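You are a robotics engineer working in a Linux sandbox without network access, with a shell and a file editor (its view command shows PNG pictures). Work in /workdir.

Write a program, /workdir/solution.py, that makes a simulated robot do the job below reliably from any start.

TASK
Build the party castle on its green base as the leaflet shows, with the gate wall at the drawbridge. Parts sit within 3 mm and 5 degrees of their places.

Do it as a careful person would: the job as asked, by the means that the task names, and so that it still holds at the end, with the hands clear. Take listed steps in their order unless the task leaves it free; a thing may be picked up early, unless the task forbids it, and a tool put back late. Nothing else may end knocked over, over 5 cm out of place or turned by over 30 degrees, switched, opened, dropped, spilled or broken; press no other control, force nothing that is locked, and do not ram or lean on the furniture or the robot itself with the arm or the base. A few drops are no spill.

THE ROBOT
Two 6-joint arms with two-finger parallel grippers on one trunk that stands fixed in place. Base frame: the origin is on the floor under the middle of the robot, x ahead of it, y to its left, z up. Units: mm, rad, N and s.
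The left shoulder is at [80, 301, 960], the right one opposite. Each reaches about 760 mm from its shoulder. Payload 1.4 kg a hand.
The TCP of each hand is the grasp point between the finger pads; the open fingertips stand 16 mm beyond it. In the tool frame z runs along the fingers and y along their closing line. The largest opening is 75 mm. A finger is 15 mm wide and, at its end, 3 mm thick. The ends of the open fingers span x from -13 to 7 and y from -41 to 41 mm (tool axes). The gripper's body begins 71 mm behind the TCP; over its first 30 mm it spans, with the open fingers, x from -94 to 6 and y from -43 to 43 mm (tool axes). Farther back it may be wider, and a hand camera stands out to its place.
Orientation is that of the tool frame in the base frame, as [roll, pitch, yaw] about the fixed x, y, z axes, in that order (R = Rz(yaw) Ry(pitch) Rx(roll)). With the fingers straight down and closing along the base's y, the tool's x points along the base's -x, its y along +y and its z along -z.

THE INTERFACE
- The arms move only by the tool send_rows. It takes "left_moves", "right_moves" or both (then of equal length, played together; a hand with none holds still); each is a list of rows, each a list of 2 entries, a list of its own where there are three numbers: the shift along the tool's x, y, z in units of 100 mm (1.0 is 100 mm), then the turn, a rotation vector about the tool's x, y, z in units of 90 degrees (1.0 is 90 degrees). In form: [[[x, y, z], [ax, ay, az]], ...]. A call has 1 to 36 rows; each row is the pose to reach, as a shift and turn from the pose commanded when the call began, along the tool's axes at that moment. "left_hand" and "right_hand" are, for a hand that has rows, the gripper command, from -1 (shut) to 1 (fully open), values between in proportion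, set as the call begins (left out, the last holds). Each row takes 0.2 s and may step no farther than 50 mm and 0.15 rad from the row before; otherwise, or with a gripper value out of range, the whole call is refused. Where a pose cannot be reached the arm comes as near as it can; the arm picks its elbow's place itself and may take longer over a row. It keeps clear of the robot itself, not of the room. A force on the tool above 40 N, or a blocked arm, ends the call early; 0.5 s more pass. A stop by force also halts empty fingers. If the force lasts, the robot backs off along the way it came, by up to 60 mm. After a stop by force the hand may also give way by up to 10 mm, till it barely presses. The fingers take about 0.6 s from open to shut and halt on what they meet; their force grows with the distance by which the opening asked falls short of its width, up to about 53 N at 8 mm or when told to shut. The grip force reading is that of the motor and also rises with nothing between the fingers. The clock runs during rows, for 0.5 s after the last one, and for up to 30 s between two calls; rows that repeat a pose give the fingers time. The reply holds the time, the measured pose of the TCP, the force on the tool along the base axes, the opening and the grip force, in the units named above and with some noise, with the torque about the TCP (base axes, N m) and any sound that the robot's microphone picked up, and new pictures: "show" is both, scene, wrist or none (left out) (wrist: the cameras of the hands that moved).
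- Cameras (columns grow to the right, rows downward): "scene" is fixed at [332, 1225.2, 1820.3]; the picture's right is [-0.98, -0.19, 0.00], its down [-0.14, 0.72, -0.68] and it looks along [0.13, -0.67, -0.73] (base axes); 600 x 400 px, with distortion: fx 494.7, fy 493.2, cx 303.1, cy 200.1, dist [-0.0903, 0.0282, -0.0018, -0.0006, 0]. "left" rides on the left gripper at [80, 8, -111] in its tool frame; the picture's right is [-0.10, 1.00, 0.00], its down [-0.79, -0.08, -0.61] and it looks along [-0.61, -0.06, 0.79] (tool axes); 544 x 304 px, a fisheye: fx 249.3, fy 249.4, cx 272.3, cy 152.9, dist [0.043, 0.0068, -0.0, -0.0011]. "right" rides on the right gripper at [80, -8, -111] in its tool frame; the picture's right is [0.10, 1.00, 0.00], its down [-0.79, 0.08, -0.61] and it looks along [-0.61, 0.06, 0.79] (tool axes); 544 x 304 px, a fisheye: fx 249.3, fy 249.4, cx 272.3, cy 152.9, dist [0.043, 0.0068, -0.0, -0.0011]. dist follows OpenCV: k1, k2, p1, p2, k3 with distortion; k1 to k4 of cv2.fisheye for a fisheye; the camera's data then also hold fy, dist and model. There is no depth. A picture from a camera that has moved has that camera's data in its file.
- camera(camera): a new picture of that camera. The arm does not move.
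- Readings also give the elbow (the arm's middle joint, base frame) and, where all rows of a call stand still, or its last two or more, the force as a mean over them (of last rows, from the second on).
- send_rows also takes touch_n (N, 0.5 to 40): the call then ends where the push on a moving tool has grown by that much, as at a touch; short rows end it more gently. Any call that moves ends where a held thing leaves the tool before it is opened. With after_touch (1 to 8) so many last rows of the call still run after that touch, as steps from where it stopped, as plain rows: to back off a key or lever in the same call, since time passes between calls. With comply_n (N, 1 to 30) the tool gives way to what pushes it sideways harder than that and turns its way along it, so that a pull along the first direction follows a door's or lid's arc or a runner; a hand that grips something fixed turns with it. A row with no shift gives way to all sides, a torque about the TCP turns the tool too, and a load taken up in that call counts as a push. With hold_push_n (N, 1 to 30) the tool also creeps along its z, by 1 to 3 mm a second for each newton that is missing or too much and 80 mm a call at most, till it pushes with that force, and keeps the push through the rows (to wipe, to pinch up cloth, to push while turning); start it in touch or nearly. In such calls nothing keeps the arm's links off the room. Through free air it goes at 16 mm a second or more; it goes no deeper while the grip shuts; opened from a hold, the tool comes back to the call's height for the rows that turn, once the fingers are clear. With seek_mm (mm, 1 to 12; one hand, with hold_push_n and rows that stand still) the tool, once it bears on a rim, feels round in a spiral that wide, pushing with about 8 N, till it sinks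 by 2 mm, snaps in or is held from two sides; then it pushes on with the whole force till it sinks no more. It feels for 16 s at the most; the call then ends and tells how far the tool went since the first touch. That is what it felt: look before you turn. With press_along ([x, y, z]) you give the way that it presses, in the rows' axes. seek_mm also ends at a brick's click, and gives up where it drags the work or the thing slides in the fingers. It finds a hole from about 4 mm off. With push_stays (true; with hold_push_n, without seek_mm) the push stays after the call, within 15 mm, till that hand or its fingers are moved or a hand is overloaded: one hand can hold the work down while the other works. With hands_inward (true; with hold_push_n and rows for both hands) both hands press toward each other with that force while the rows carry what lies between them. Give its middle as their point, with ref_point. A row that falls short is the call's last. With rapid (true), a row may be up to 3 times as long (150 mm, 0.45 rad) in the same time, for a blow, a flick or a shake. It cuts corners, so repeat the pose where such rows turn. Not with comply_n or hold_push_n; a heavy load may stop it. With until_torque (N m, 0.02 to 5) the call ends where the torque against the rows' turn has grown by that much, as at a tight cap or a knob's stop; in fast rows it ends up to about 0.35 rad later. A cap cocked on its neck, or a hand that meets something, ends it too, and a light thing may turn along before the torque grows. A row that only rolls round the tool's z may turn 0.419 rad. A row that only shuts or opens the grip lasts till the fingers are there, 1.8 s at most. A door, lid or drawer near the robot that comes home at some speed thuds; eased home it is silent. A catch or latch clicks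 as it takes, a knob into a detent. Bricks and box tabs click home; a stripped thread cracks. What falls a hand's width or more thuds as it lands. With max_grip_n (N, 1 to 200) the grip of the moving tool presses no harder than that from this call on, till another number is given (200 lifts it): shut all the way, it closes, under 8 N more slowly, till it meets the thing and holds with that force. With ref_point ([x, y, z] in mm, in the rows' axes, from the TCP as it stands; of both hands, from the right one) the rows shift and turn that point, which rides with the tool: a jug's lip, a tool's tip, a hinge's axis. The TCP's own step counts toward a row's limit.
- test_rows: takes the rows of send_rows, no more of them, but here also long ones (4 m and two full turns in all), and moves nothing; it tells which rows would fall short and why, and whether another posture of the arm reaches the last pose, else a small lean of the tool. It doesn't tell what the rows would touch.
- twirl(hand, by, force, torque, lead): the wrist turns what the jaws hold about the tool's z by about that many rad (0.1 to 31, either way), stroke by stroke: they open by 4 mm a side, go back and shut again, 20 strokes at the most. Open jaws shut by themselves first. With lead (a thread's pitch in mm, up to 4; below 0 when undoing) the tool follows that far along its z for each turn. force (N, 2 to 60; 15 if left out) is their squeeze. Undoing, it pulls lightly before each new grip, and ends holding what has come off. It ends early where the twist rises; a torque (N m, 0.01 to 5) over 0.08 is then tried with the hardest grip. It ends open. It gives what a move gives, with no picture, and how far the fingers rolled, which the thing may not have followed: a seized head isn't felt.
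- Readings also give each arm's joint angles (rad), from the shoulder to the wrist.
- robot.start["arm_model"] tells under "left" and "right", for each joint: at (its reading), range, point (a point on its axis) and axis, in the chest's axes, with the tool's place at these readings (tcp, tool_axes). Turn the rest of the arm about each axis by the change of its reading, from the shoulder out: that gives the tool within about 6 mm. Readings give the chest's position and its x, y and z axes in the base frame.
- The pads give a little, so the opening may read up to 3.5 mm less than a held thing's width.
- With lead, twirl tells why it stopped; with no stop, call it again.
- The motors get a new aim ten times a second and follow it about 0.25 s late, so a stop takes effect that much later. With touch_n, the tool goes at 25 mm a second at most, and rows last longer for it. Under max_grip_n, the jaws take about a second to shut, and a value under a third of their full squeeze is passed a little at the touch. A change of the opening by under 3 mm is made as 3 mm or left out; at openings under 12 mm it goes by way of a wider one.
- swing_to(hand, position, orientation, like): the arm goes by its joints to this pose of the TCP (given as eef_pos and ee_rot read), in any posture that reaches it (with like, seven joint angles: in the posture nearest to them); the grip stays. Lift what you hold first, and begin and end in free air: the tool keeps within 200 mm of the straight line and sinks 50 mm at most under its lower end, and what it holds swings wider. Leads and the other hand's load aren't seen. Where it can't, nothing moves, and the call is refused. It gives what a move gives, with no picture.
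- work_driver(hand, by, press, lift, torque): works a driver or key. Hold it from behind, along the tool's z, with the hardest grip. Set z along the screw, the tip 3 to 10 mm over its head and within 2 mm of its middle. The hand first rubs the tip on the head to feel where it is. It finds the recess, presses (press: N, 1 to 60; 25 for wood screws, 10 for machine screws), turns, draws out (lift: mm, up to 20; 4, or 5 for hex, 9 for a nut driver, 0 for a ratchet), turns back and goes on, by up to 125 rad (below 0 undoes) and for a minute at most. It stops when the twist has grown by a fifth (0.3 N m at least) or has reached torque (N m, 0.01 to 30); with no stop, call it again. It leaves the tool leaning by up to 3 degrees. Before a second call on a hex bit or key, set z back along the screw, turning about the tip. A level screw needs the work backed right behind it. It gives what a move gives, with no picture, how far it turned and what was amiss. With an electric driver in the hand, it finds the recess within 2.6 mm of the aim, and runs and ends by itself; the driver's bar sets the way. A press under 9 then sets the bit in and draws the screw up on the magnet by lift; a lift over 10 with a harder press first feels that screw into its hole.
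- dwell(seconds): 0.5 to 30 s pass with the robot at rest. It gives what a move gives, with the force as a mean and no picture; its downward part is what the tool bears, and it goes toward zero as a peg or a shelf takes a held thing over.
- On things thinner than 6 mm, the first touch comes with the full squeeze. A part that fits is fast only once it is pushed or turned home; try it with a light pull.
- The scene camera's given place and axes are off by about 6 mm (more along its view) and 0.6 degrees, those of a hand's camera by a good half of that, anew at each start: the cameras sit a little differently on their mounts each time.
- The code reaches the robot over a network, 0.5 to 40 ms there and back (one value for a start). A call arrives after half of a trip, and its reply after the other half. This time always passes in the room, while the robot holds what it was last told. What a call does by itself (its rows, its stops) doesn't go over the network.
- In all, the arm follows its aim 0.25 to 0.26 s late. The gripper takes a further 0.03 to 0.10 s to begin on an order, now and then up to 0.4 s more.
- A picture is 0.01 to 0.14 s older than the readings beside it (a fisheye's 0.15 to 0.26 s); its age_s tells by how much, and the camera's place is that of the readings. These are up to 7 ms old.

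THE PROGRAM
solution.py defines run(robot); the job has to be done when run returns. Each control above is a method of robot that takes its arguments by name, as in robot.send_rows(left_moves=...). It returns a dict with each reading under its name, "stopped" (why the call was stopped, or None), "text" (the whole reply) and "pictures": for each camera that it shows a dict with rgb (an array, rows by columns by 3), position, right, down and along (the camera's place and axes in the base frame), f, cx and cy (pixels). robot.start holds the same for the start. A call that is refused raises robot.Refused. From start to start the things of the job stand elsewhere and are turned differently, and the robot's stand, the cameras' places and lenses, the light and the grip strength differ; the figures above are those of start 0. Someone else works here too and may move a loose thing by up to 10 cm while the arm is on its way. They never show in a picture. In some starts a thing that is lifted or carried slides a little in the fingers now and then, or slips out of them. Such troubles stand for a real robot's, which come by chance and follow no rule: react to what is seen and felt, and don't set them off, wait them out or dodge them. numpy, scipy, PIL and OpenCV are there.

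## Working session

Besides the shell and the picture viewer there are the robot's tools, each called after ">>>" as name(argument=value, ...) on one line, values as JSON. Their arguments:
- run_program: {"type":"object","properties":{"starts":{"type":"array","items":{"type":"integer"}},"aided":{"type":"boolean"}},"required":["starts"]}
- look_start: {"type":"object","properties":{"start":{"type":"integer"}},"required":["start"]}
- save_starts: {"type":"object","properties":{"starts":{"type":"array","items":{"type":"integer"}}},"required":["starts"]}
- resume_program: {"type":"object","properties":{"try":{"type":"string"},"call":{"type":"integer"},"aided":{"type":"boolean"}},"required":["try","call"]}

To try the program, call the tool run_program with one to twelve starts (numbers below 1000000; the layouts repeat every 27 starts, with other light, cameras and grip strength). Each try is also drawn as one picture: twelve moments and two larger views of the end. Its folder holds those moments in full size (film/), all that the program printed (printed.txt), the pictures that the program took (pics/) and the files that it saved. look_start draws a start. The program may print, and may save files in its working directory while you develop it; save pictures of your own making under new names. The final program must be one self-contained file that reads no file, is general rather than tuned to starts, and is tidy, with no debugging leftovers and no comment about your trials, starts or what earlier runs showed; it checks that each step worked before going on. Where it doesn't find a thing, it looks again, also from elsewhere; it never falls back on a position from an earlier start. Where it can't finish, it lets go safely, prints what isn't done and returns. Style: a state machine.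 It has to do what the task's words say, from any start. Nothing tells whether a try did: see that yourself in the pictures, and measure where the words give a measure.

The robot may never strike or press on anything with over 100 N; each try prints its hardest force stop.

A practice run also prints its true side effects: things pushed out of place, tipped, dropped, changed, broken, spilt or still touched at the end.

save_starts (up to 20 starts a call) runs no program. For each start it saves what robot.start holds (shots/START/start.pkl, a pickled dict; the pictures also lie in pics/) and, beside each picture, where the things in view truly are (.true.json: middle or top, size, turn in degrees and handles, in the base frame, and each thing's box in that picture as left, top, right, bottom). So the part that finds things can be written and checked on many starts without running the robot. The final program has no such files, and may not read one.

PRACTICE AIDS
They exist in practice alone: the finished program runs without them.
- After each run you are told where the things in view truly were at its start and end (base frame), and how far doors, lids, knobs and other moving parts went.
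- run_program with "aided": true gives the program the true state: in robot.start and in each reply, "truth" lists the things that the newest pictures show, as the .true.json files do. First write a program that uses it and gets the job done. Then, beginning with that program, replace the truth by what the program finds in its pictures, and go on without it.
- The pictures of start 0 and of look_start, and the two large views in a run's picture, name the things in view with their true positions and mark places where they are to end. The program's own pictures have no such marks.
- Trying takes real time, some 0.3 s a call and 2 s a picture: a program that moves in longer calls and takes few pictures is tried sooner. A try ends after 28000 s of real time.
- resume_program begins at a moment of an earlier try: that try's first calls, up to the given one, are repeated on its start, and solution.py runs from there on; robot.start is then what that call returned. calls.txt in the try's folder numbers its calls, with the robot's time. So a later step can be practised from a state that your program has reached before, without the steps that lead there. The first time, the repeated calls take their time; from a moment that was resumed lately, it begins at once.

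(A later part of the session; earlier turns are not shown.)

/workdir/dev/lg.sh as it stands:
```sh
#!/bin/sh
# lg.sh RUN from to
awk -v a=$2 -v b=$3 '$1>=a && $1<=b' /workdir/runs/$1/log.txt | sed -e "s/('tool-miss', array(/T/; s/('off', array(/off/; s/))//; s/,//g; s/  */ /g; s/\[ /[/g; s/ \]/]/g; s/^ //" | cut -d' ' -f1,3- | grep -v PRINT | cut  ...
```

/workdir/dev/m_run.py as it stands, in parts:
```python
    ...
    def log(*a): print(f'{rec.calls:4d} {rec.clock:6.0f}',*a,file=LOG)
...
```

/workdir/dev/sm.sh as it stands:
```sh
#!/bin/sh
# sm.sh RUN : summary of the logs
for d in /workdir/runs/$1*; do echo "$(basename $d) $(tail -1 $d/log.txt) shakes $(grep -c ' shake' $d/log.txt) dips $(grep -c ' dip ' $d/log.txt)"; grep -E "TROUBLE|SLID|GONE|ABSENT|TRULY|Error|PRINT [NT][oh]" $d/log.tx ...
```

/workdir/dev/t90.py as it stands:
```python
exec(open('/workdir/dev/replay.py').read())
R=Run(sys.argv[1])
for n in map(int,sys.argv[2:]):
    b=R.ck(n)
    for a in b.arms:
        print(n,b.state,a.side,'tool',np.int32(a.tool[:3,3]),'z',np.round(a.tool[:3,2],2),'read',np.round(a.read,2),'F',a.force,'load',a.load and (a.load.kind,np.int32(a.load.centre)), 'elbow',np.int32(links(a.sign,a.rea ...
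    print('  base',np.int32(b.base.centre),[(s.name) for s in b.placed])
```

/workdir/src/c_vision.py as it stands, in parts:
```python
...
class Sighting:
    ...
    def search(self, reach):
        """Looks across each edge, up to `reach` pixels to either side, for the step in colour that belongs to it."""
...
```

```bash
cd /workdir && dev/lg.sh 064_start326 515 560 170 | head -24; echo; dev/lg.sh 064_start327 590 607 170 | head; echo; dev/lg.sh 064_start336 225 246 170 | head -12; sed -n 536,543p runs/064_start326/calls.txt
```

```text
515 dip F [-6.6 4.3 0.4]
517 castle base 23:35/109:129 [-0.2 0.1 -0.] part 69:83/36:39 cam 1.5 1.9 off [-0.4 -0.3 6.9 -0.5 1.2 92.4] true [-1 4 -1] L0
517 PUSH_HOME
520 castle base 25:38/108:130 [0.2 -0.1 0.] part 73:83/41:44 cam 2.1 1.8 off [0.5 -0.1 0.8 -0.8 0.2 90.3] true [-1 4 -1] L1
521 grip 72.0 -> 71.9 F [1. 0.3 1.4]
522 CHECK_PLACE
524 castle base 15:31/106:129 [-0.2 -0.2 -0.1] part 87:93/84:94 cam 2.3 1.6 off [0.1 -0.5 0.1 -0.7 0.2 -1.4] true [-1 4 0] L0
524 CHOOSE
524 -> back right roof [222 -204 763] right pinch [0. 0. 11.7] tilt 19 in part 30 skew 0 open 75.0 rest None cpu 1
524 APPROACH
529 GRASP
529 confirm purple roof True [-1.4 -0.7 1.4 -0.1 0.1 -0.] 56:56 T[59.3 -12.6 161.2 1.6 -1.3 10.9] true [2 5 -2] L14
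531 confirm purple roof True [-0.1 0.5 0.1 0.2 -0. 0.] 56:56/52:52 T[5.2 6. 54.3 -0.6 0.4 0.2] true [3 5 -2] L14
533 confirm purple roof True [0.4 -0.9 0.2 -0.1 -0. 0.] 56:56/52:52/52:52 T[0.6 1.1 19. -0.1 0.4 -0.1] true [2 5 -2] L14
535 confirm purple roof True [-0.2 0.5 -0.3 0.1 0. -0.] 56:56/52:52/52:52/47:52 T[-2.1 -0.6 -0.2 -0.2 0.3 0.1] true [2 5 -1] L14
537 trim F [0.9 1.7 0.7]
538 grip 0 -> 52.2 F [-1.7 0.2 0.5]
540 grip 0 -> 51.9 F [0.8 1.9 -3.7] sag 0.4
540 CHOOSE
540 CARRY
541 TROUBLE stopped in row 15 (right hand): the held thing left the tool; the commanded pose is now the measured one 
541 RECOVER
544 CHOOSE
544 INSPECT

590 castle base 64:91/40:40 [0.2 -0.1 -0.1] part 88:93/52:53 cam 0.8 3.0 off [-0.1 -0. 1. -0.1 -0.7 0.3] true [4 3 -1] L0
590 CHOOSE
590 -> back left roof [269 336 762] left pinch [0. 0. 10.37] tilt 5 in part 15 skew 0 open 75.0 rest None cpu 1
590 APPROACH
595 GRASP
595 confirm blue roof True [0.8 0.3 0.1 -0. -0.2 -0.] 43:43 T[40.8 38.3 159.9 16.6 -4.7 -9.1] true [4 1 0] L14
597 confirm blue roof True [-0.2 1. -0. 0.1 0.1 0.] 42:42/40:43 T[-0.8 0.1 52. 0.5 0.3 -0.4] true [4 0 0] L14
599 confirm blue roof True [0.5 -0.4 -0.2 -0.1 -0.1 -0.] 42:42/40:43/38:46 T[-1.3 1. 19.2 -0. 0.3 0.3] true [4 1 0] L14
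601 confirm blue roof True [-0.1 -0.7 -0.4 -0.1 0.3 -0.] 41:41/42:43/41:46/48:48 T[-1.3 0.9 -1.4 0.1 -0.1 0.2] true [4 1 1] L14
604 trim F [-3. 1.4 0.4]

228 GRASP
228 confirm tower True [-2.9 -2.6 -3.9 -0.6 0.3 -0.] 210:210 T[-3.8 -22.5 190.6 -14.6 -8.9 19.5] true [15 7 5] L90 Y-1
230 confirm tower True [4.9 3.9 3.2 0.3 0.1 -0.] 210:210/207:222 T[-6.2 -5.4 52.3 -0. -0.4 0.1] true [10 3 1] L90 Y26
232 confirm tower True [2.2 1.3 2.3 0.4 -0. 0.1] 210:210/207:224/195:208 T[4. 0.6 26.4 0.6 -1.7 -0.1] true [8 2 -2] L90 Y-1
234 confirm tower True [-1.8 -0.7 -1.4 -0.1 0.3 0.1] 176:210/206:224/194:209/199:219 T[5.8 3.2 6.6 0.8 -1.3 -0.1] true [10 3 0] L90 Y-17
240 trim F [-0.9 -0.9 -1.9]
241 grip 0 -> 43.7 F [12.2 6.2 0.4]
243 grip 0 -> 43.7 F [-4.7 -2.2 -2.6] sag 4.2
244 hold [-0.4 -0.4 -0.7 -0.1 0.4 0.] 204:217 43.7 true [8 4 1] L90 Y-38
244 CHOOSE
244 SET_DOWN
245 TROUBLE stopped in row 6 (left hand): the held thing left the tool; the commanded pose is now the measured one 
536 866.1 s send_rows
537 867.2 s send_rows
538 870.4 s send_rows
539 872.1 s send_rows
540 873.2 s send_rows
541 877.9 s send_rows
542 879.2 s send_rows
543 881.1 s send_rows
```

```bash
cd /workdir && sed -n 110,163p src/f_space.py; python3 dev/t90.py 064_start326 540 541 | cut -c1-220
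```

```text
def stride(postures, start):
    """A rough measure of the way from `start` to each posture, in mm."""
    return norm((postures - start) * [450, 450, 350, 280, 250, 250])


def route(space, start, goal, chance):
    """A path between two postures and its clearances, or None; it may begin and end close to things.
    Ways with room for a part that has slid in the fingers are tried first."""
    sign, calibration = space.arm.sign, space.arm.calibration
    first, last = space.clearance([start, goal], 2 * ROOMY)
    limits = (np.min([start, goal, LOWEST + calibration.offsets + 0.03], 0), np.max([start, goal, HIGHEST + calibration.offsets - 0.03], 0))

    def raised(posture, height):
        return posture - np.array([0, 1.0, 0.25, -0.6, 0, 0]) * height / 450

    def drawn_in(posture):
        return np.concatenate([posture[:1], space.arm.parked[1:4], posture[4:]])

    ends = calibration.forward(np.array([start, goal]))
    lowest = (space.centres @ ends[:, 2, :3].T + ends[:, 2, 3] - space.radii[:, None]).min(0)
    wanted = np.maximum(CRUISE - lowest, 0) * (norm(ends[0, :2, 3] - ends[1, :2, 3]) > 120)
    heights = sorted(itertools.product((0, 45, 100, 170), repeat=2), key=lambda pair: abs(pair - 1.15 * wanted).sum())
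    detours = [[raised(start, up), raised(goal, down)] for up, down in heights]
    tries = [(vias, 2 * ROOMY, 0.3) for vias in detours]
    detours += [[raised(start, up), drawn_in(start), drawn_in(goal), raised(goal, up)] for up in (60, 150)]
    detours += [[via + chance.normal(0, 0.05 + k % 250 / 600, 6) for via in detours[chance.integers(1, len(detours))]]
                for k in range(750)]
    tries += [(vias, np.interp(k, (250, 750), (ROOMY, ROOMY / 2)), 0.12) for k, vias in enumerate(detours)]
    for vias, room, slope in tries:
        path = filled(sign, [start, *np.clip(vias, *limits), goal], 14)
        gone = travel(sign, path)
        needed = np.minimum(room, np.minimum(first + slope * gone, last + slope * (gone[-1] - gone))) - 1.5
        if (space.clearance(path[2::5], room) >= needed[2::5]).all() if len(path) > 2 else True:
            clearances = space.clearance(path, 2 * ROOMY)
            if (clearances >= needed).all():
                return path, clearances
    return None


def lookouts(arm, target, nearest, farthest, chance, count=4000):
    """Random postures that have a point in clear view above the fingers, and the camera's place in each."""
    mount = arm.calibration.mount
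    bearing = math.atan2(*(target - hub(arm.sign))[1::-1])
    axes = tool_axes(bearing + chance.uniform(-2, 2, count), chance.uniform(-45, 65, count) * DEG)
    axes = axes @ turns(0, chance.uniform(-0.5, 0.5, count))
    spots = unit(np.column_stack([chance.uniform(-0.55, 0.55, count), chance.uniform(-0.45, -0.1, count), np.ones(count)]))
    eyes = target - (axes @ mount[:3, :3] @ spots[..., None])[..., 0] * chance.uniform(nearest, farthest, (count, 1))
    tools = np.tile(np.eye(4), (count, 1, 1))
    tools[:, :3, :3], tools[:, :3, 3] = axes, eyes - axes @ mount[:3, 3]
    postures = arm.calibration.backward(tools)
    kept = (arm.calibration.leeway(postures) > 0.08) & (eyes[:, 2] > target[2])
    return postures[kept], eyes[kept]
540 choose left tool [ 248  391 1026] z [ 0.13  0.05 -0.99] read [-0.44 -0.16  1.77  1.41  1.59 -0.07] F [ 0.  -0.1  0.2] load None elbow [  39  290 1220]
540 choose right tool [ 231 -200  792] z [-0.21 -0.23 -0.95] read [0.57 0.51 2.14 0.83 1.62 0.15] F [ 0.8  1.9 -3.7] load ('purple roof', array([ 226, -203,  797], dtype=int32)) elbow [ 184 -220 1190]
  base [379  61 738] ['front left tower', 'back right tower', 'back left tower', 'front right tower', 'right wall', 'back wall', 'left wall', 'gate', 'front left roof', 'back left roof']
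541 recover left tool [ 248  391 1026] z [ 0.13  0.05 -0.99] read [-0.44 -0.16  1.77  1.41  1.59 -0.07] F [ 0.  -0.1  0.2] load None elbow [  39  290 1220]
541 recover right tool [310 -50 930] z [-0.15  0.37 -0.92] read [0.47 0.32 1.79 1.   1.12 1.34] F [-0.7 -0.1 -0.3] load ('purple roof', array([306, -47, 936], dtype=int32)) elbow [ 151 -253 1210]
  base [379  61 738] ['front left tower', 'back right tower', 'back left tower', 'front right tower', 'right wall', 'back wall', 'left wall', 'gate', 'front left roof', 'back left roof']
```

```bash
cd /workdir && cat > dev/t102.py <<'E'
import glob,re
runs=0; ev=[]
for f in sorted(glob.glob('/workdir/runs/0[3456]*/log.txt')):
    L=open(f).read().splitlines()
    if not L or 'PREPARE' not in L[0]: continue
    runs+=1; cur=''; job=''
    for i,l in enumerate(L):
        w=l.split()
        if len(w)==3 and w[2].isupper(): cur=w[2]
        if '  -> ' in l: job=re.search(r'-> (.*?) \[',l).group(1).split()[-1]
        if 'TROUBLE' in l and re.search('left the tool|slipped out|not held',l):
            row=re.search(r'row (\d+)',l); end=L[-1].split()
            ev.append((f.split('/')[3],w[0],job,cur,row and row.group(1),end[4] if 'END' in L[-1] else '?'))
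print(runs,len(ev))
for e in ev: print(*e)
E
python3 dev/t102.py
```

```text
132 18
034_start141 435 wall GRASP 5 16
034_start152 451 wall GRASP 5 16
034_start153 809 flag GRASP 5 16
038_start173 201 tower CARRY 6 11
039_start194 536 roof GRASP 6 16
039_start194 576 roof GRASP 6 16
053_start206 173 tower CARRY 6 3
053_start207 304 tower CARRY 5 16
053_start222 200 tower CARRY 5 13
057_start251 203 tower CARRY 35 16
058_start286 242 tower CARRY 5 16
059_start295 320 tower SET_DOWN 6 3
059_start298 583 roof GRASP 6 16
061_start295 738 roof GRASP 5 16
062_start318 665 roof GRASP None 16
064_start326 541 roof CARRY 15 11
064_start327 606 roof GRASP 6 16
064_start336 245 tower SET_DOWN 6 16
```

>>> run_program(starts=[338,339,340,341,342,343,344,345,346,347,348,349], aided=true)

```text
start 338: the program ran to its end; ended at 1487 s after 917 calls; force stops 0; side effects: none; picture: runs/065_start338/film.png
truly, at the start (base frame, mm): castle base middle [497.0, 42.0, 739.0], turned -146.0 degrees; castle tower middle [462.0, 568.0, 785.0], turned -72.0 degrees; castle wall middle [511.0, -205.0, 770.0], turned -90.0 degrees; tower roof middle [354.0, 489.0, 766.0], turned -127.0 degrees; castle flag middle [387.0, 263.0, 769.0], turned -90.0 degrees; castle tower middle [448.0, 440.0, 794.0], turned 78.0 degrees; castle wall middle [387.0, -205.0, 770.0], turned -90.0 degrees; tower roof middle [373.0, -317.0, 766.0], turned 98.0 degrees; castle flag middle [449.0, 263.0, 769.0], turned -90.0 degrees; castle tower middle [586.0, 521.0, 785.0], turned 100.0 degrees; castle wall middle [573.0, -205.0, 770.0], turned -90.0 degrees; tower roof middle [359.0, -410.0, 763.0], turned 109.0 degrees; castle flag middle [511.0, 263.0, 769.0], turned -90.0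 degrees; castle tower middle [697.0, 339.0, 752.0], turned -84.0 degrees; gate wall middle [449.0, -205.0, 778.0], turned -90.0 degrees; tower roof middle [371.0, 342.0, 766.0], turned 8.0 degrees
truly, at the end (base frame, mm): castle base middle [497.0, 42.0, 739.0], turned -146.0 degrees; castle tower middle [519.0, 136.0, 795.0], turned -146.0 degrees; castle wall middle [442.0, -1.0, 779.0], turned -56.0 degrees; tower roof middle [403.0, 58.0, 867.0], turned -123.0 degrees; castle flag middle [584.0, 10.0, 904.0], turned -147.0 degrees; castle tower middle [597.0, 20.0, 795.0], turned -56.0 degrees; castle wall middle [557.0, 78.0, 779.0], turned -56.0 degrees; tower roof middle [519.0, 136.0, 867.0], turned -179.0 degrees; castle flag middle [466.0, -68.0, 904.0], turned -146.0 degrees; castle tower middle [481.0, -58.0, 795.0], turned -56.0 degrees; castle wall middle [539.0, -20.0, 779.0], turned -146.0 degrees; tower roof middle [481.0, -59.0, 867.0], turned -107.0 degrees; castle flag middle [389.0, 48.0, 904.0], turned -146.0 degrees; castle tower middle [404.0, 57.0, 795.0], turned -146.0 degrees; gate wall middle [461.0, 96.0, 787.0], turned -146.0 degrees; tower roof middle [598.0, 20.0, 867.0], turned -22.0 degrees
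16 placed

start 339: the program ran to its end; ended at 1392 s after 844 calls; force stops 0; side effects: none; picture: runs/065_start339/film.png
truly, at the start (base frame, mm): castle base middle [400.0, 0.0, 739.0], turned -90.0 degrees; castle tower middle [409.0, 409.0, 794.0], turned -130.0 degrees; castle wall middle [419.0, -247.0, 770.0], turned -93.0 degrees; tower roof middle [266.0, 403.0, 766.0], turned 88.0 degrees; castle flag middle [288.0, 196.0, 769.0], turned -87.0 degrees; castle tower middle [380.0, 304.0, 794.0], turned -91.0 degrees; castle wall middle [295.0, -241.0, 770.0], turned -93.0 degrees; tower roof middle [249.0, -352.0, 766.0], turned 11.0 degrees; castle flag middle [350.0, 200.0, 769.0], turned -87.0 degrees; castle tower middle [488.0, 520.0, 752.0], turned 101.0 degrees; castle wall middle [481.0, -250.0, 770.0], turned -93.0 degrees; tower roof middle [289.0, -464.0, 757.0], turned 1.0 degrees; castle flag middle [412.0, 203.0, 769.0], turned -87.0 degrees; castle tower middle [488.0, 297.0, 794.0], turned -28.0 degrees; gate wall middle [357.0, -244.0, 778.0], turned -93.0 degrees; tower roof middle [254.0, 317.0, 766.0], turned -87.0 degrees
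truly, at the end (base frame, mm): castle base middle [400.0, 0.0, 739.0], turned -90.0 degrees; castle tower middle [475.0, 70.0, 795.0], turned 90.0 degrees; castle wall middle [404.0, -70.0, 779.0], turned 180.0 degrees; tower roof middle [334.0, -69.0, 867.0], turned 40.0 degrees; castle flag middle [473.0, -86.0, 904.0], turned -92.0 degrees; castle tower middle [335.0, 70.0, 795.0], turned 180.0 degrees; castle wall middle [475.0, 1.0, 779.0], turned -90.0 degrees; tower roof middle [334.0, 71.0, 867.0], turned 104.0 degrees; castle flag middle [334.0, 54.0, 904.0], turned -90.0 degrees; castle tower middle [475.0, -70.0, 795.0], turned -90.0 degrees; castle wall middle [404.0, 70.0, 779.0], turned 180.0 degrees; tower roof middle [474.0, -69.0, 867.0], turned 1.0 degrees; castle flag middle [333.0, -86.0, 904.0], turned -91.0 degrees; castle tower middle [335.0, -70.0, 795.0], turned -180.0 degrees; gate wall middle [334.0, 1.0, 787.0], turned -90.0 degrees; tower roof middle [474.0, 70.0, 867.0], turned 103.0 degrees
16 placed

start 340: the program ran to its end; ended at 1398 s after 831 calls; force stops 0; side effects: none; picture: runs/065_start340/film.png
truly, at the start (base frame, mm): castle base middle [361.0, -2.0, 739.0], turned 74.0 degrees; castle tower middle [381.0, 535.0, 785.0], turned 135.0 degrees; castle wall middle [420.0, -267.0, 770.0], turned -92.0 degrees; tower roof middle [573.0, 378.0, 757.0], turned -111.0 degrees; castle flag middle [287.0, 213.0, 769.0], turned -90.0 degrees; castle tower middle [434.0, 323.0, 794.0], turned 70.0 degrees; castle wall middle [296.0, -262.0, 770.0], turned -92.0 degrees; tower roof middle [323.0, -398.0, 766.0], turned -92.0 degrees; castle flag middle [349.0, 213.0, 769.0], turned -90.0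 degrees; castle tower middle [505.0, 526.0, 785.0], turned -180.0 degrees; castle wall middle [482.0, -270.0, 770.0], turned -92.0 degrees; tower roof middle [454.0, -440.0, 766.0], turned -97.0 degrees; castle flag middle [411.0, 213.0, 769.0], turned -90.0 degrees; castle tower middle [386.0, 402.0, 794.0], turned -95.0 degrees; gate wall middle [358.0, -264.0, 778.0], turned -92.0 degrees; tower roof middle [245.0, 383.0, 766.0], turned -78.0 degrees
truly, at the end (base frame, mm): castle base middle [361.0, -2.0, 739.0], turned 74.0 degrees; castle tower middle [308.0, 86.0, 795.0], turned -17.0 degrees; castle wall middle [288.0, 19.0, 779.0], turned -106.0 degrees; tower roof middle [443.0, 48.0, 867.0], turned 135.0 degrees; castle flag middle [448.0, 64.0, 904.0], turned 73.0 degrees; castle tower middle [442.0, 48.0, 795.0], turned -16.0 degrees; castle wall middle [374.0, 67.0, 779.0], turned 165.0 degrees; tower roof middle [308.0, 87.0, 867.0], turned -79.0 degrees; castle flag middle [312.0, 103.0, 905.0], turned 74.0 degrees; castle tower middle [269.0, -48.0, 795.0], turned 74.0 degrees; castle wall middle [336.0, -68.0, 779.0], turned 164.0 degrees; tower roof middle [403.0, -87.0, 867.0], turned 12.0 degrees; castle flag middle [408.0, -70.0, 904.0], turned 74.0 degrees; castle tower middle [404.0, -87.0, 795.0], turned 74.0 degrees; gate wall middle [422.0, -20.0, 787.0], turned -106.0 degrees; tower roof middle [269.0, -48.0, 867.0], turned -136.0 degrees
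16 placed

start 341: the program ran to its end; ended at 1605 s after 1005 calls; force stops 0; side effects: none; picture: runs/065_start341/film.png
truly, at the start (base frame, mm): castle base middle [502.0, 129.0, 739.0], turned -92.0 degrees; castle tower middle [585.0, 666.0, 752.0], turned -9.0 degrees; castle wall middle [558.0, -118.0, 770.0], turned -73.0 degrees; tower roof middle [421.0, 568.0, 766.0], turned 63.0 degrees; castle flag middle [432.0, 346.0, 769.0], turned -91.0 degrees; castle tower middle [600.0, 454.0, 794.0], turned -50.0 degrees; castle wall middle [439.0, -153.0, 770.0], turned -73.0 degrees; tower roof middle [416.0, -238.0, 766.0], turned -165.0 degrees; castle flag middle [494.0, 345.0, 769.0], turned -91.0 degrees; castle tower middle [726.0, 571.0, 785.0], turned -1.0 degrees; castle wall middle [617.0, -100.0, 770.0], turned -73.0 degrees; tower roof middle [607.0, -283.0, 766.0], turned 8.0 degrees; castle flag middle [556.0, 344.0, 769.0], turned -91.0 degrees; castle tower middle [658.0, 631.0, 785.0], turned 75.0 degrees; gate wall middle [498.0, -135.0, 778.0], turned -73.0 degrees; tower roof middle [389.0, 452.0, 766.0], turned 94.0 degrees
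truly, at the end (base frame, mm): castle base middle [502.0, 129.0, 739.0], turned -92.0 degrees; castle tower middle [579.0, 195.0, 795.0], turned -92.0 degrees; castle wall middle [577.0, 125.0, 779.0], turned -91.0 degrees; tower roof middle [579.0, 195.0, 867.0], turned -38.0 degrees; castle flag middle [438.0, 185.0, 904.0], turned -95.0 degrees; castle tower middle [574.0, 56.0, 795.0], turned -93.0 degrees; castle wall middle [508.0, 198.0, 779.0], turned -2.0 degrees; tower roof middle [439.0, 202.0, 867.0], turned 172.0 degrees; castle flag middle [433.0, 45.0, 904.0], turned -92.0 degrees; castle tower middle [434.0, 61.0, 795.0], turned -2.0 degrees; castle wall middle [504.0, 59.0, 779.0], turned 177.0 degrees; tower roof middle [575.0, 56.0, 867.0], turned 60.0 degrees; castle flag middle [574.0, 39.0, 904.0], turned -93.0 degrees; castle tower middle [439.0, 201.0, 795.0], turned 88.0 degrees; gate wall middle [437.0, 132.0, 787.0], turned -91.0 degrees; tower roof middle [434.0, 62.0, 867.0], turned 13.0 degrees
16 placed

start 342: the program ran to its end; ended at 1440 s after 917 calls; force stops 0; side effects: none; picture: runs/065_start342/film.png
truly, at the start (base frame, mm): castle base middle [481.0, 93.0, 739.0], turned -2.0 degrees; castle tower middle [742.0, 303.0, 785.0], turned -3.0 degrees; castle wall middle [569.0, -184.0, 770.0], turned -88.0 degrees; tower roof middle [639.0, 356.0, 766.0], turned -109.0 degrees; castle flag middle [426.0, 271.0, 769.0], turned -92.0 degrees; castle tower middle [527.0, 371.0, 794.0], turned -96.0 degrees; castle wall middle [445.0, -189.0, 770.0], turned -88.0 degrees; tower roof middle [374.0, -102.0, 762.0], turned 91.0 degrees; castle flag middle [488.0, 270.0, 769.0], turned -92.0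 degrees; castle tower middle [651.0, 583.0, 752.0], turned 169.0 degrees; castle wall middle [631.0, -181.0, 770.0], turned -88.0 degrees; tower roof middle [520.0, -432.0, 757.0], turned -31.0 degrees; castle flag middle [550.0, 268.0, 769.0], turned -92.0 degrees; castle tower middle [724.0, 443.0, 785.0], turned -72.0 degrees; gate wall middle [507.0, -186.0, 778.0], turned -88.0 degrees; tower roof middle [475.0, 448.0, 766.0], turned 132.0 degrees
truly, at the end (base frame, mm): castle base middle [481.0, 93.0, 739.0], turned -2.0 degrees; castle tower middle [548.0, 25.0, 795.0], turned -2.0 degrees; castle wall middle [550.0, 95.0, 779.0], turned -93.0 degrees; tower roof middle [548.0, 25.0, 867.0], turned -110.0 degrees; castle flag middle [569.0, 164.0, 905.0], turned -1.0 degrees; castle tower middle [408.0, 31.0, 795.0], turned -93.0 degrees; castle wall middle [483.0, 168.0, 779.0], turned -2.0 degrees; tower roof middle [553.0, 165.0, 867.0], turned 109.0 degrees; castle flag middle [424.0, 30.0, 904.0], turned -3.0 degrees; castle tower middle [414.0, 170.0, 795.0], turned 87.0 degrees; castle wall middle [411.0, 101.0, 779.0], turned -93.0 degrees; tower roof middle [407.0, 31.0, 867.0], turned -34.0 degrees; castle flag middle [430.0, 170.0, 905.0], turned -1.0 degrees; castle tower middle [553.0, 164.0, 795.0], turned -92.0 degrees; gate wall middle [477.0, 28.0, 787.0], turned 177.0 degrees; tower roof middle [413.0, 170.0, 867.0], turned 127.0 degrees
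16 placed

start 343: the program ran to its end; ended at 1695 s after 1026 calls; force stops 1, the hardest at 40 N; side effects: none; picture: runs/065_start343/film.png
truly, at the start (base frame, mm): castle base middle [452.0, 17.0, 739.0], turned 82.0 degrees; castle tower middle [484.0, 552.0, 785.0], turned -136.0 degrees; castle wall middle [501.0, -212.0, 770.0], turned -87.0 degrees; tower roof middle [646.0, 542.0, 757.0], turned 89.0 degrees; castle flag middle [387.0, 263.0, 769.0], turned -90.0 degrees; castle tower middle [462.0, 357.0, 794.0], turned -149.0 degrees; castle wall middle [377.0, -218.0, 770.0], turned -87.0 degrees; tower roof middle [336.0, -328.0, 766.0], turned 29.0 degrees; castle flag middle [449.0, 263.0, 769.0], turned -90.0 degrees; castle tower middle [397.0, 562.0, 785.0], turned 140.0 degrees; castle wall middle [563.0, -209.0, 770.0], turned -87.0 degrees; tower roof middle [524.0, -414.0, 763.0], turned 131.0 degrees; castle flag middle [511.0, 263.0, 769.0], turned -90.0 degrees; castle tower middle [612.0, 372.0, 794.0], turned 78.0 degrees; gate wall middle [439.0, -215.0, 778.0], turned -87.0 degrees; tower roof middle [325.0, 202.0, 757.0], turned 102.0 degrees
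truly, at the end (base frame, mm): castle base middle [452.0, 17.0, 739.0], turned 82.0 degrees; castle tower middle [367.0, -41.0, 795.0], turned 82.0 degrees; castle wall middle [437.0, -51.0, 779.0], turned 172.0 degrees; tower roof middle [525.0, 77.0, 867.0], turned 2.0 degrees; castle flag middle [509.0, -44.0, 904.0], turned 83.0 degrees; castle tower middle [387.0, 97.0, 795.0], turned 82.0 degrees; castle wall middle [377.0, 29.0, 779.0], turned -98.0 degrees; tower roof middle [387.0, 97.0, 867.0], turned -24.0 degrees; castle flag middle [389.0, 114.0, 904.0], turned 80.0 degrees; castle tower middle [526.0, 77.0, 795.0], turned 172.0 degrees; castle wall middle [456.0, 87.0, 779.0], turned 172.0 degrees; tower roof middle [506.0, -61.0, 867.0], turned -172.0 degrees; castle flag middle [528.0, 94.0, 904.0], turned 83.0 degrees; castle tower middle [506.0, -61.0, 795.0], turned 82.0 degrees; gate wall middle [516.0, 9.0, 787.0], turned -98.0 degrees; tower roof middle [367.0, -41.0, 867.0], turned 26.0 degrees
16 placed

start 344: the program ran to its end; ended at 1445 s after 893 calls; force stops 0; side effects: none; picture: runs/065_start344/film.png
truly, at the start (base frame, mm): castle base middle [400.0, 50.0, 739.0], turned -90.0 degrees; castle tower middle [579.0, 561.0, 752.0], turned 141.0 degrees; castle wall middle [411.0, -205.0, 770.0], turned -90.0 degrees; tower roof middle [422.0, 539.0, 757.0], turned 171.0 degrees; castle flag middle [287.0, 263.0, 769.0], turned -90.0 degrees; castle tower middle [356.0, 357.0, 794.0], turned -108.0 degrees; castle wall middle [287.0, -205.0, 770.0], turned -90.0 degrees; tower roof middle [262.0, -318.0, 766.0], turned 6.0 degrees; castle flag middle [349.0, 263.0, 769.0], turned -90.0 degrees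; castle tower middle [194.0, 559.0, 752.0], turned -136.0 degrees; castle wall middle [473.0, -205.0, 770.0], turned -90.0 degrees; tower roof middle [429.0, -417.0, 762.0], turned -152.0 degrees; castle flag middle [411.0, 263.0, 769.0], turned -90.0 degrees; castle tower middle [505.0, 432.0, 794.0], turned -118.0 degrees; gate wall middle [349.0, -205.0, 778.0], turned -90.0 degrees; tower roof middle [219.0, 225.0, 762.0], turned -22.0 degrees
truly, at the end (base frame, mm): castle base middle [400.0, 50.0, 739.0], turned -90.0 degrees; castle tower middle [475.0, 120.0, 795.0], turned 0.0 degrees; castle wall middle [475.0, 50.0, 779.0], turned -90.0 degrees; tower roof middle [335.0, -19.0, 867.0], turned 46.0 degrees; castle flag middle [334.0, 103.0, 904.0], turned -90.0 degrees; castle tower middle [335.0, 120.0, 795.0], turned -180.0 degrees; castle wall middle [404.0, 120.0, 779.0], turned 0.0 degrees; tower roof middle [475.0, -20.0, 867.0], turned 83.0 degrees; castle flag middle [335.0, -36.0, 904.0], turned -90.0 degrees; castle tower middle [475.0, -20.0, 795.0], turned 0.0 degrees; castle wall middle [404.0, -20.0, 779.0], turned 180.0 degrees; tower roof middle [334.0, 120.0, 867.0], turned 32.0 degrees; castle flag middle [474.0, 103.0, 904.0], turned -90.0 degrees; castle tower middle [335.0, -20.0, 795.0], turned 90.0 degrees; gate wall middle [335.0, 49.0, 787.0], turned -90.0 degrees; tower roof middle [475.0, 119.0, 867.0], turned 39.0 degrees
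16 placed

start 345: the program ran to its end; ended at 1361 s after 860 calls; force stops 0; side effects: none; picture: runs/065_start345/film.png
truly, at the start (base frame, mm): castle base middle [450.0, 100.0, 739.0], turned -90.0 degrees; castle tower middle [404.0, 633.0, 752.0], turned 0.0 degrees; castle wall middle [461.0, -155.0, 770.0], turned -90.0 degrees; tower roof middle [297.0, 604.0, 757.0], turned -94.0 degrees; castle flag middle [337.0, 313.0, 769.0], turned -90.0 degrees; castle tower middle [353.0, 443.0, 794.0], turned 10.0 degrees; castle wall middle [337.0, -155.0, 770.0], turned -90.0 degrees; tower roof middle [342.0, -266.0, 766.0], turned 118.0 degrees; castle flag middle [399.0, 313.0, 769.0], turned -90.0 degrees; castle tower middle [565.0, 451.0, 794.0], turned 64.0 degrees; castle wall middle [523.0, -155.0, 770.0], turned -90.0 degrees; tower roof middle [595.0, -356.0, 761.0], turned 0.0 degrees; castle flag middle [461.0, 313.0, 769.0], turned -90.0 degrees; castle tower middle [592.0, 609.0, 785.0], turned -57.0 degrees; gate wall middle [399.0, -155.0, 778.0], turned -90.0 degrees; tower roof middle [289.0, 218.0, 757.0], turned 106.0 degrees
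truly, at the end (base frame, mm): castle base middle [450.0, 100.0, 739.0], turned -90.0 degrees; castle tower middle [385.0, 29.0, 795.0], turned -90.0 degrees; castle wall middle [525.0, 100.0, 779.0], turned -90.0 degrees; tower roof middle [524.0, 170.0, 867.0], turned -175.0 degrees; castle flag middle [385.0, 154.0, 904.0], turned -89.0 degrees; castle tower middle [385.0, 170.0, 795.0], turned -90.0 degrees; castle wall middle [454.0, 170.0, 779.0], turned 0.0 degrees; tower roof middle [525.0, 31.0, 867.0], turned 147.0 degrees; castle flag middle [385.0, 13.0, 904.0], turned -90.0 degrees; castle tower middle [525.0, 30.0, 795.0], turned 90.0 degrees; castle wall middle [455.0, 30.0, 779.0], turned -180.0 degrees; tower roof middle [384.0, 171.0, 867.0], turned 88.0 degrees; castle flag middle [525.0, 154.0, 904.0], turned -90.0 degrees; castle tower middle [525.0, 170.0, 795.0], turned -180.0 degrees; gate wall middle [385.0, 101.0, 787.0], turned -89.0 degrees; tower roof middle [385.0, 30.0, 867.0], turned 176.0 degrees
16 placed

start 346: the program ran to its end; ended at 1436 s after 927 calls; force stops 0; side effects: none; picture: runs/065_start346/film.png
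truly, at the start (base frame, mm): castle base middle [500.0, 100.0, 739.0], turned -90.0 degrees; castle tower middle [533.0, 607.0, 785.0], turned 137.0 degrees; castle wall middle [507.0, -141.0, 770.0], turned -87.0 degrees; tower roof middle [439.0, 630.0, 757.0], turned -82.0 degrees; castle flag middle [387.0, 313.0, 769.0], turned -90.0 degrees; castle tower middle [485.0, 415.0, 794.0], turned -94.0 degrees; castle wall middle [383.0, -148.0, 770.0], turned -87.0 degrees; tower roof middle [360.0, -281.0, 766.0], turned 177.0 degrees; castle flag middle [449.0, 313.0, 769.0], turned -90.0 degrees; castle tower middle [667.0, 524.0, 785.0], turned 79.0 degrees; castle wall middle [569.0, -137.0, 770.0], turned -87.0 degrees; tower roof middle [612.0, -374.0, 757.0], turned 166.0 degrees; castle flag middle [511.0, 313.0, 769.0], turned -90.0 degrees; castle tower middle [662.0, 428.0, 785.0], turned 139.0 degrees; gate wall middle [445.0, -144.0, 778.0], turned -87.0 degrees; tower roof middle [337.0, 222.0, 757.0], turned 69.0 degrees
truly, at the end (base frame, mm): castle base middle [500.0, 100.0, 739.0], turned -90.0 degrees; castle tower middle [575.0, 30.0, 795.0], turned 90.0 degrees; castle wall middle [575.0, 101.0, 779.0], turned -90.0 degrees; tower roof middle [575.0, 170.0, 867.0], turned -86.0 degrees; castle flag middle [433.0, 153.0, 904.0], turned -92.0 degrees; castle tower middle [575.0, 170.0, 795.0], turned -90.0 degrees; castle wall middle [505.0, 170.0, 779.0], turned 0.0 degrees; tower roof middle [434.0, 170.0, 867.0], turned -97.0 degrees; castle flag middle [434.0, 13.0, 904.0], turned -92.0 degrees; castle tower middle [435.0, 170.0, 795.0], turned 90.0 degrees; castle wall middle [504.0, 30.0, 779.0], turned -180.0 degrees; tower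 roof middle [575.0, 30.0, 867.0], turned -145.0 degrees; castle flag middle [574.0, 153.0, 904.0], turned -91.0 degrees; castle tower middle [435.0, 30.0, 795.0], turned 180.0 degrees; gate wall middle [435.0, 99.0, 787.0], turned -90.0 degrees; tower roof middle [434.0, 30.0, 867.0], turned 102.0 degrees
16 placed

start 347: the program ran to its end; ended at 1351 s after 849 calls; force stops 0; side effects: none; picture: runs/065_start347/film.png
truly, at the start (base frame, mm): castle base middle [427.0, 34.0, 739.0], turned -67.0 degrees; castle tower middle [414.0, 454.0, 794.0], turned -34.0 degrees; castle wall middle [461.0, -205.0, 770.0], turned -90.0 degrees; tower roof middle [482.0, 598.0, 757.0], turned 142.0 degrees; castle flag middle [337.0, 263.0, 769.0], turned -90.0 degrees; castle tower middle [471.0, 342.0, 794.0], turned -30.0 degrees; castle wall middle [337.0, -205.0, 770.0], turned -90.0 degrees; tower roof middle [347.0, -325.0, 766.0], turned -52.0 degrees; castle flag middle [399.0, 263.0, 769.0], turned -90.0 degrees; castle tower middle [566.0, 384.0, 794.0], turned 52.0 degrees; castle wall middle [523.0, -205.0, 770.0], turned -90.0 degrees; tower roof middle [632.0, -382.0, 757.0], turned 60.0 degrees; castle flag middle [461.0, 263.0, 769.0], turned -90.0 degrees; castle tower middle [370.0, 590.0, 785.0], turned -4.0 degrees; gate wall middle [399.0, -205.0, 778.0], turned -90.0 degrees; tower roof middle [348.0, 335.0, 766.0], turned -118.0 degrees
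truly, at the end (base frame, mm): castle base middle [427.0, 34.0, 739.0], turned -67.0 degrees; castle tower middle [468.0, 127.0, 795.0], turned -157.0 degrees; castle wall middle [403.0, 100.0, 779.0], turned -157.0 degrees; tower roof middle [394.0, -56.0, 867.0], turned 120.0 degrees; castle flag middle [345.0, 57.0, 904.0], turned -69.0 degrees; castle tower middle [340.0, 73.0, 795.0], turned -157.0 degrees; castle wall middle [496.0, 64.0, 779.0], turned -67.0 degrees; tower roof middle [339.0, 73.0, 867.0], turned -10.0 degrees; castle flag middle [401.0, -72.0, 904.0], turned -67.0 degrees; castle tower middle [395.0, -56.0, 795.0], turned -67.0 degrees; castle wall middle [458.0, -29.0, 779.0], turned -157.0 degrees; tower roof middle [523.0, -1.0, 867.0], turned 125.0 degrees; castle flag middle [474.0, 112.0, 904.0], turned -68.0 degrees; castle tower middle [524.0, -1.0, 795.0], turned -157.0 degrees; gate wall middle [367.0, 8.0, 787.0], turned -67.0 degrees; tower roof middle [468.0, 128.0, 867.0], turned -124.0 degrees
16 placed

start 348: the program ran to its end; ended at 1299 s after 833 calls; force stops 0; side effects: none; picture: runs/065_start348/film.png
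truly, at the start (base frame, mm): castle base middle [419.0, 110.0, 739.0], turned -10.0 degrees; castle tower middle [442.0, 526.0, 794.0], turned 47.0 degrees; castle wall middle [461.0, -155.0, 770.0], turned -90.0 degrees; tower roof middle [394.0, 615.0, 757.0], turned -38.0 degrees; castle flag middle [337.0, 313.0, 769.0], turned -90.0 degrees; castle tower middle [430.0, 387.0, 794.0], turned -139.0 degrees; castle wall middle [337.0, -155.0, 770.0], turned -90.0 degrees; tower roof middle [370.0, -290.0, 766.0], turned -90.0 degrees; castle flag middle [399.0, 313.0, 769.0], turned -90.0 degrees; castle tower middle [527.0, 538.0, 794.0], turned 43.0 degrees; castle wall middle [523.0, -155.0, 770.0], turned -90.0 degrees; tower roof middle [451.0, -378.0, 757.0], turned -34.0 degrees; castle flag middle [461.0, 313.0, 769.0], turned -90.0 degrees; castle tower middle [657.0, 355.0, 785.0], turned 173.0 degrees; gate wall middle [399.0, -155.0, 778.0], turned -90.0 degrees; tower roof middle [272.0, 441.0, 763.0], turned -144.0 degrees
truly, at the end (base frame, mm): castle base middle [419.0, 110.0, 739.0], turned -10.0 degrees; castle tower middle [477.0, 34.0, 795.0], turned -9.0 degrees; castle wall middle [488.0, 102.0, 779.0], turned -100.0 degrees; tower roof middle [476.0, 33.0, 867.0], turned -46.0 degrees; castle flag middle [517.0, 170.0, 904.0], turned -9.0 degrees; castle tower middle [338.0, 57.0, 795.0], turned 170.0 degrees; castle wall middle [430.0, 184.0, 779.0], turned -9.0 degrees; tower roof middle [500.0, 172.0, 867.0], turned -99.0 degrees; castle flag middle [354.0, 55.0, 905.0], turned -10.0 degrees; castle tower middle [500.0, 172.0, 795.0], turned -10.0 degrees; castle wall middle [350.0, 126.0, 779.0], turned -100.0 degrees;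 tower roof middle [338.0, 58.0, 867.0], turned 49.0 degrees; castle flag middle [493.0, 30.0, 905.0], turned -9.0 degrees; castle tower middle [362.0, 195.0, 795.0], turned 170.0 degrees; gate wall middle [407.0, 45.0, 787.0], turned 170.0 degrees; tower roof middle [362.0, 195.0, 867.0], turned -117.0 degrees
16 placed

start 349: the program ran to its end; ended at 1682 s after 1030 calls; force stops 0; side effects: none; picture: runs/065_start349/film.png
truly, at the start (base frame, mm): castle base middle [505.0, 53.0, 739.0], turned -104.0 degrees; castle tower middle [483.0, 582.0, 785.0], turned -138.0 degrees; castle wall middle [548.0, -190.0, 770.0], turned -90.0 degrees; tower roof middle [367.0, 460.0, 762.0], turned -102.0 degrees; castle flag middle [437.0, 263.0, 769.0], turned -90.0 degrees; castle tower middle [535.0, 365.0, 794.0], turned -94.0 degrees; castle wall middle [424.0, -189.0, 770.0], turned -90.0 degrees; tower roof middle [433.0, -320.0, 766.0], turned -70.0 degrees; castle flag middle [499.0, 263.0, 769.0], turned -90.0 degrees; castle tower middle [716.0, 561.0, 752.0], turned 149.0 degrees; castle wall middle [610.0, -191.0, 770.0], turned -90.0 degrees; tower roof middle [596.0, -410.0, 757.0], turned -106.0 degrees; castle flag middle [561.0, 263.0, 769.0], turned -90.0 degrees; castle tower middle [659.0, 361.0, 794.0], turned -6.0 degrees; gate wall middle [486.0, -190.0, 778.0], turned -90.0 degrees; tower roof middle [449.0, 444.0, 766.0], turned -2.0 degrees
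truly, at the end (base frame, mm): castle base middle [505.0, 53.0, 739.0], turned -104.0 degrees; castle tower middle [458.0, 136.0, 795.0], turned 76.0 degrees; castle wall middle [493.0, -16.0, 779.0], turned 167.0 degrees; tower roof middle [425.0, 0.0, 867.0], turned -116.0 degrees; castle flag middle [557.0, -49.0, 904.0], turned -103.0 degrees; castle tower middle [594.0, 104.0, 795.0], turned -104.0 degrees; castle wall middle [525.0, 120.0, 779.0], turned -13.0 degrees; tower roof middle [457.0, 137.0, 867.0], turned 38.0 degrees; castle flag middle [453.0, 120.0, 904.0], turned -103.0 degrees; castle tower middle [425.0, 0.0, 795.0], turned 77.0 degrees; castle wall middle [578.0, 35.0, 779.0], turned -103.0 degrees; tower roof middle [561.0, -33.0, 867.0], turned 32.0 degrees; castle flag middle [421.0, -17.0, 904.0], turned -103.0 degrees; castle tower middle [561.0, -33.0, 795.0], turned -14.0 degrees; gate wall middle [442.0, 68.0, 787.0], turned -104.0 degrees; tower roof middle [595.0, 104.0, 867.0], turned -92.0 degrees
16 placed
```

```bash
cd /workdir && dev/sm.sh 065 130 12 | grep -v "SLID\|TRULY"
```

```text
065_start338  917   1487 END placed 16 troubles 1 cpu 167 shakes 46 dips 16
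 120 270 TROUBLE stopped in row 6 (left hand): the held thing left the tool; the commanded pose is now the measured one 
065_start339  844   1392 END placed 16 troubles 0 cpu 168 shakes 47 dips 16
065_start340  831   1398 END placed 16 troubles 0 cpu 175 shakes 44 dips 16
065_start341 1005   1605 END placed 16 troubles 0 cpu 151 shakes 51 dips 16
 464 751 GONE [('purple roof', [421, -232, 765], 'true [-17 -9 -2] L19')]
065_start342  917   1440 END placed 16 troubles 0 cpu 145 shakes 48 dips 16
065_start343 1026   1695 END placed 16 troubles 4 cpu 165 shakes 63 dips 18
 401 671 TROUBLE the right wall doesn't go in 
 449 740 TROUBLE the gate doesn't go in 
 638 1018 TROUBLE stopped in row 1 (right hand): the force on the tool passed its limit at 40 N (the readings are from after the s
065_start344  893   1445 END placed 16 troubles 0 cpu 157 shakes 43 dips 16
 595 968 GONE [('flag', [420, 262, 769], 'true [-10 0 0] L4 Y0')]
065_start345  860   1361 END placed 16 troubles 0 cpu 148 shakes 57 dips 16
065_start346  927   1436 END placed 16 troubles 0 cpu 140 shakes 50 dips 18
065_start347  849   1351 END placed 16 troubles 1 cpu 162 shakes 43 dips 16
 114 252 TROUBLE stopped in row 5 (left hand): the held thing left the tool; the commanded pose is now the measured one 
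065_start348  833   1299 END placed 16 troubles 0 cpu 141 shakes 52 dips 16
065_start349 1030   1682 END placed 16 troubles 0 cpu 160 shakes 58 dips 17
```

```bash
cd /workdir && grep TROUBLE runs/065_start343/log.txt | cut -c1-110; dev/lg.sh 065_start343 385 404 150 | head -14; echo; dev/lg.sh 065_start343 436 452 150 | head -12; echo; dev/lg.sh 065_start343 620 640 170 | head -12; python3 dev/t90.py 065_start343 401 449 638 | grep -v "load None.*1220\]" | cut -c1-200
```

```text
 401    671   TROUBLE the right wall doesn't go in 
 449    740   TROUBLE the gate doesn't go in 
 638   1018   TROUBLE stopped in row 1 (right hand): the force on the tool passed its limit at 40 N (the readi
 755   1203   TROUBLE the castle is not as it was 
386 confirm wall True [-0.1 -0.2 0.1 -0.1 0. 0.] 88:94/45:49/38:38/31:31 T[2.6 -0.1 2.9 -0.2 -0.8 0.3] true [-7 0 1] L0 Y0
392 trim F [6.7 -0.4 -0.8]
393 grip 0 -> 5.4 F [-0.1 -0.1 0.5]
395 grip 0 -> 5.4 F [-0.8 -0.1 -2.2] sag 2.6
395 CHOOSE
395 CARRY
396 POST_OBSERVER
399 TRULY MOVED tower roof [326. -329. 764.]
399 LINE_UP
401 SLID [9.6 -0.7 -17.5 -1.4 -11.9 0.3] 37:38/125:126 5.4 true [-8 -1 0] L12 Y-0
401 castle base 68:94/73:108 [-0.5 0.5 -0.1] part 38:38/125:126 cam 1.8 0.7 true [-8 -1 0] L12 Y-0
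401 TROUBLE the right wall doesn't go in 
401 RECOVER
404 CHOOSE

436 confirm gate True [1.2 2.2 0.3 0.2 -0.1 0.] 95:126/47:48 T[-0.8 -18.3 50.6 -0.6 -0.2 -0.] true [-8 0 0] L0 Y0
438 confirm gate True [0.2 0.3 -0.1 0.1 -0.1 -0.1] 95:125/47:48/38:38 T[1.5 -7.2 19. -0.5 -0.3 0.1] true [-8 -1 0] L0 Y0
440 confirm gate True [-0.8 -0.3 -0.2 -0.1 0.1 0.] 94:116/47:47/38:38/28:29 T[0.4 -0.8 1. -0.4 -0.4 -0.1] true [-7 0 1] L0 Y0
441 grip 0 -> 5.4 F [0.4 -1.2 2.]
443 grip 0 -> 5.4 F [-1.5 -0.1 -3.3] sag -0.2
443 CHOOSE
443 CARRY
444 POST_OBSERVER
447 LINE_UP
449 SLID [0.4 6.3 -7.5 7.9 -0.9 0.3] 36:36/128:134 5.4 true [-8 0 0] L8 Y-0
449 castle base 13:20/47:65 [-0.6 -0.6 -0.] part 36:36/130:135 cam 1.8 1.0 true [-8 0 0] L8 Y0
449 TROUBLE the gate doesn't go in 

622 found purple roof[338 -329 767]L9 [('leaflet' [726 408]) ('rack' [482 -268]) ('stand' [486 362])] missing {}
622 CHOOSE
622 -> back right roof [338 -329 767] right pinch [0. 0. 11.1] tilt 28 in part 23 skew 0 open 75.0 rest None cpu 0
622 APPROACH
625 GRASP
625 confirm purple roof True [0.4 1.6 -1.3 -1.8 -0.5 0.] 43:48 T[43.3 6.8 165.5 31.6 -2.6 -19.7] true [-13 -2 -2] L21
627 confirm purple roof True [-2. 0. 0.9 0.7 -2. 0.] 48:56/43:92 T[-11.1 8.3 48.9 0.3 2.5 -0.6] true [-10 -2 -3] L21
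629 confirm purple roof True [3.2 -1.2 -0.8 -0.7 -10.4 0.1] 57:57/92:92/91:92 T[-5.6 2.9 19.8 0.8 11. -0.4] true [-8 -1 -1] L21
631 confirm purple roof True [0.3 -0.6 -1.1 0. 0.1 0.] 58:58/93:93/91:92/84:93 T[-11.6 2.4 -0.3 0.1 1.6 0.2] true [-8 0 0] L21
637 trim F [-17.4 9.2 27.9]
638 TROUBLE stopped in row 1 (right hand): the force on the tool passed its limit at 40 N (the readings are from after the stop); the commanded pose is now the measured o
638 RECOVER
401 recover left tool [362 234 946] z [ 0.21 -0.46 -0.86] read [ 0.12 -0.12  2.13  0.9   1.12 -1.87] F [2.5 1.5 0.3] load None elbow [  47  301 1222]
401 recover right tool [468  89 895] z [ 0.59 -0.07 -0.8 ] read [0.86 1.05 0.63 1.09 2.09 0.84] F [1.8 4.  2.5] load ('wall', array([464,  89, 876], dtype=int32)) elbow [ 222 -111 1092]
  base [459  17 738] ['front left tower', 'front right tower', 'back right tower', 'back left tower', 'left wall', 'back wall']
449 recover left tool [373  90 944] z [ 0.63  0.26 -0.73] read [0.77 0.18 1.85 0.8  2.23 1.12] F [-1.   2.3  0. ] load None elbow [ 108  252 1219]
449 recover right tool [520  20 935] z [ 0.08  0.6  -0.79] read [ 0.53  0.99  0.59  1.13  1.08 -0.85] F [1.7 1.6 2.7] load ('gate', array([521,  15, 909], dtype=int32)) elbow [ 268 -179 1104]
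  base [458  17 738] ['front left tower', 'front right tower', 'back right tower', 'back left tower', 'left wall', 'back wall', 'right wall']
638 recover right tool [ 321 -325  755] z [ 0.56 -0.26 -0.78] read [-0.05  0.26  2.89 -0.62  1.81  0.64] F [-1.3  0.8  5.2] load None elbow [ 147 -304 1215]
  base [459  17 738] ['front left tower', 'front right tower', 'back right tower', 'back left tower', 'left wall', 'back wall', 'right wall', 'gate', 'front left roof', 'back left roof', 'front right 
```

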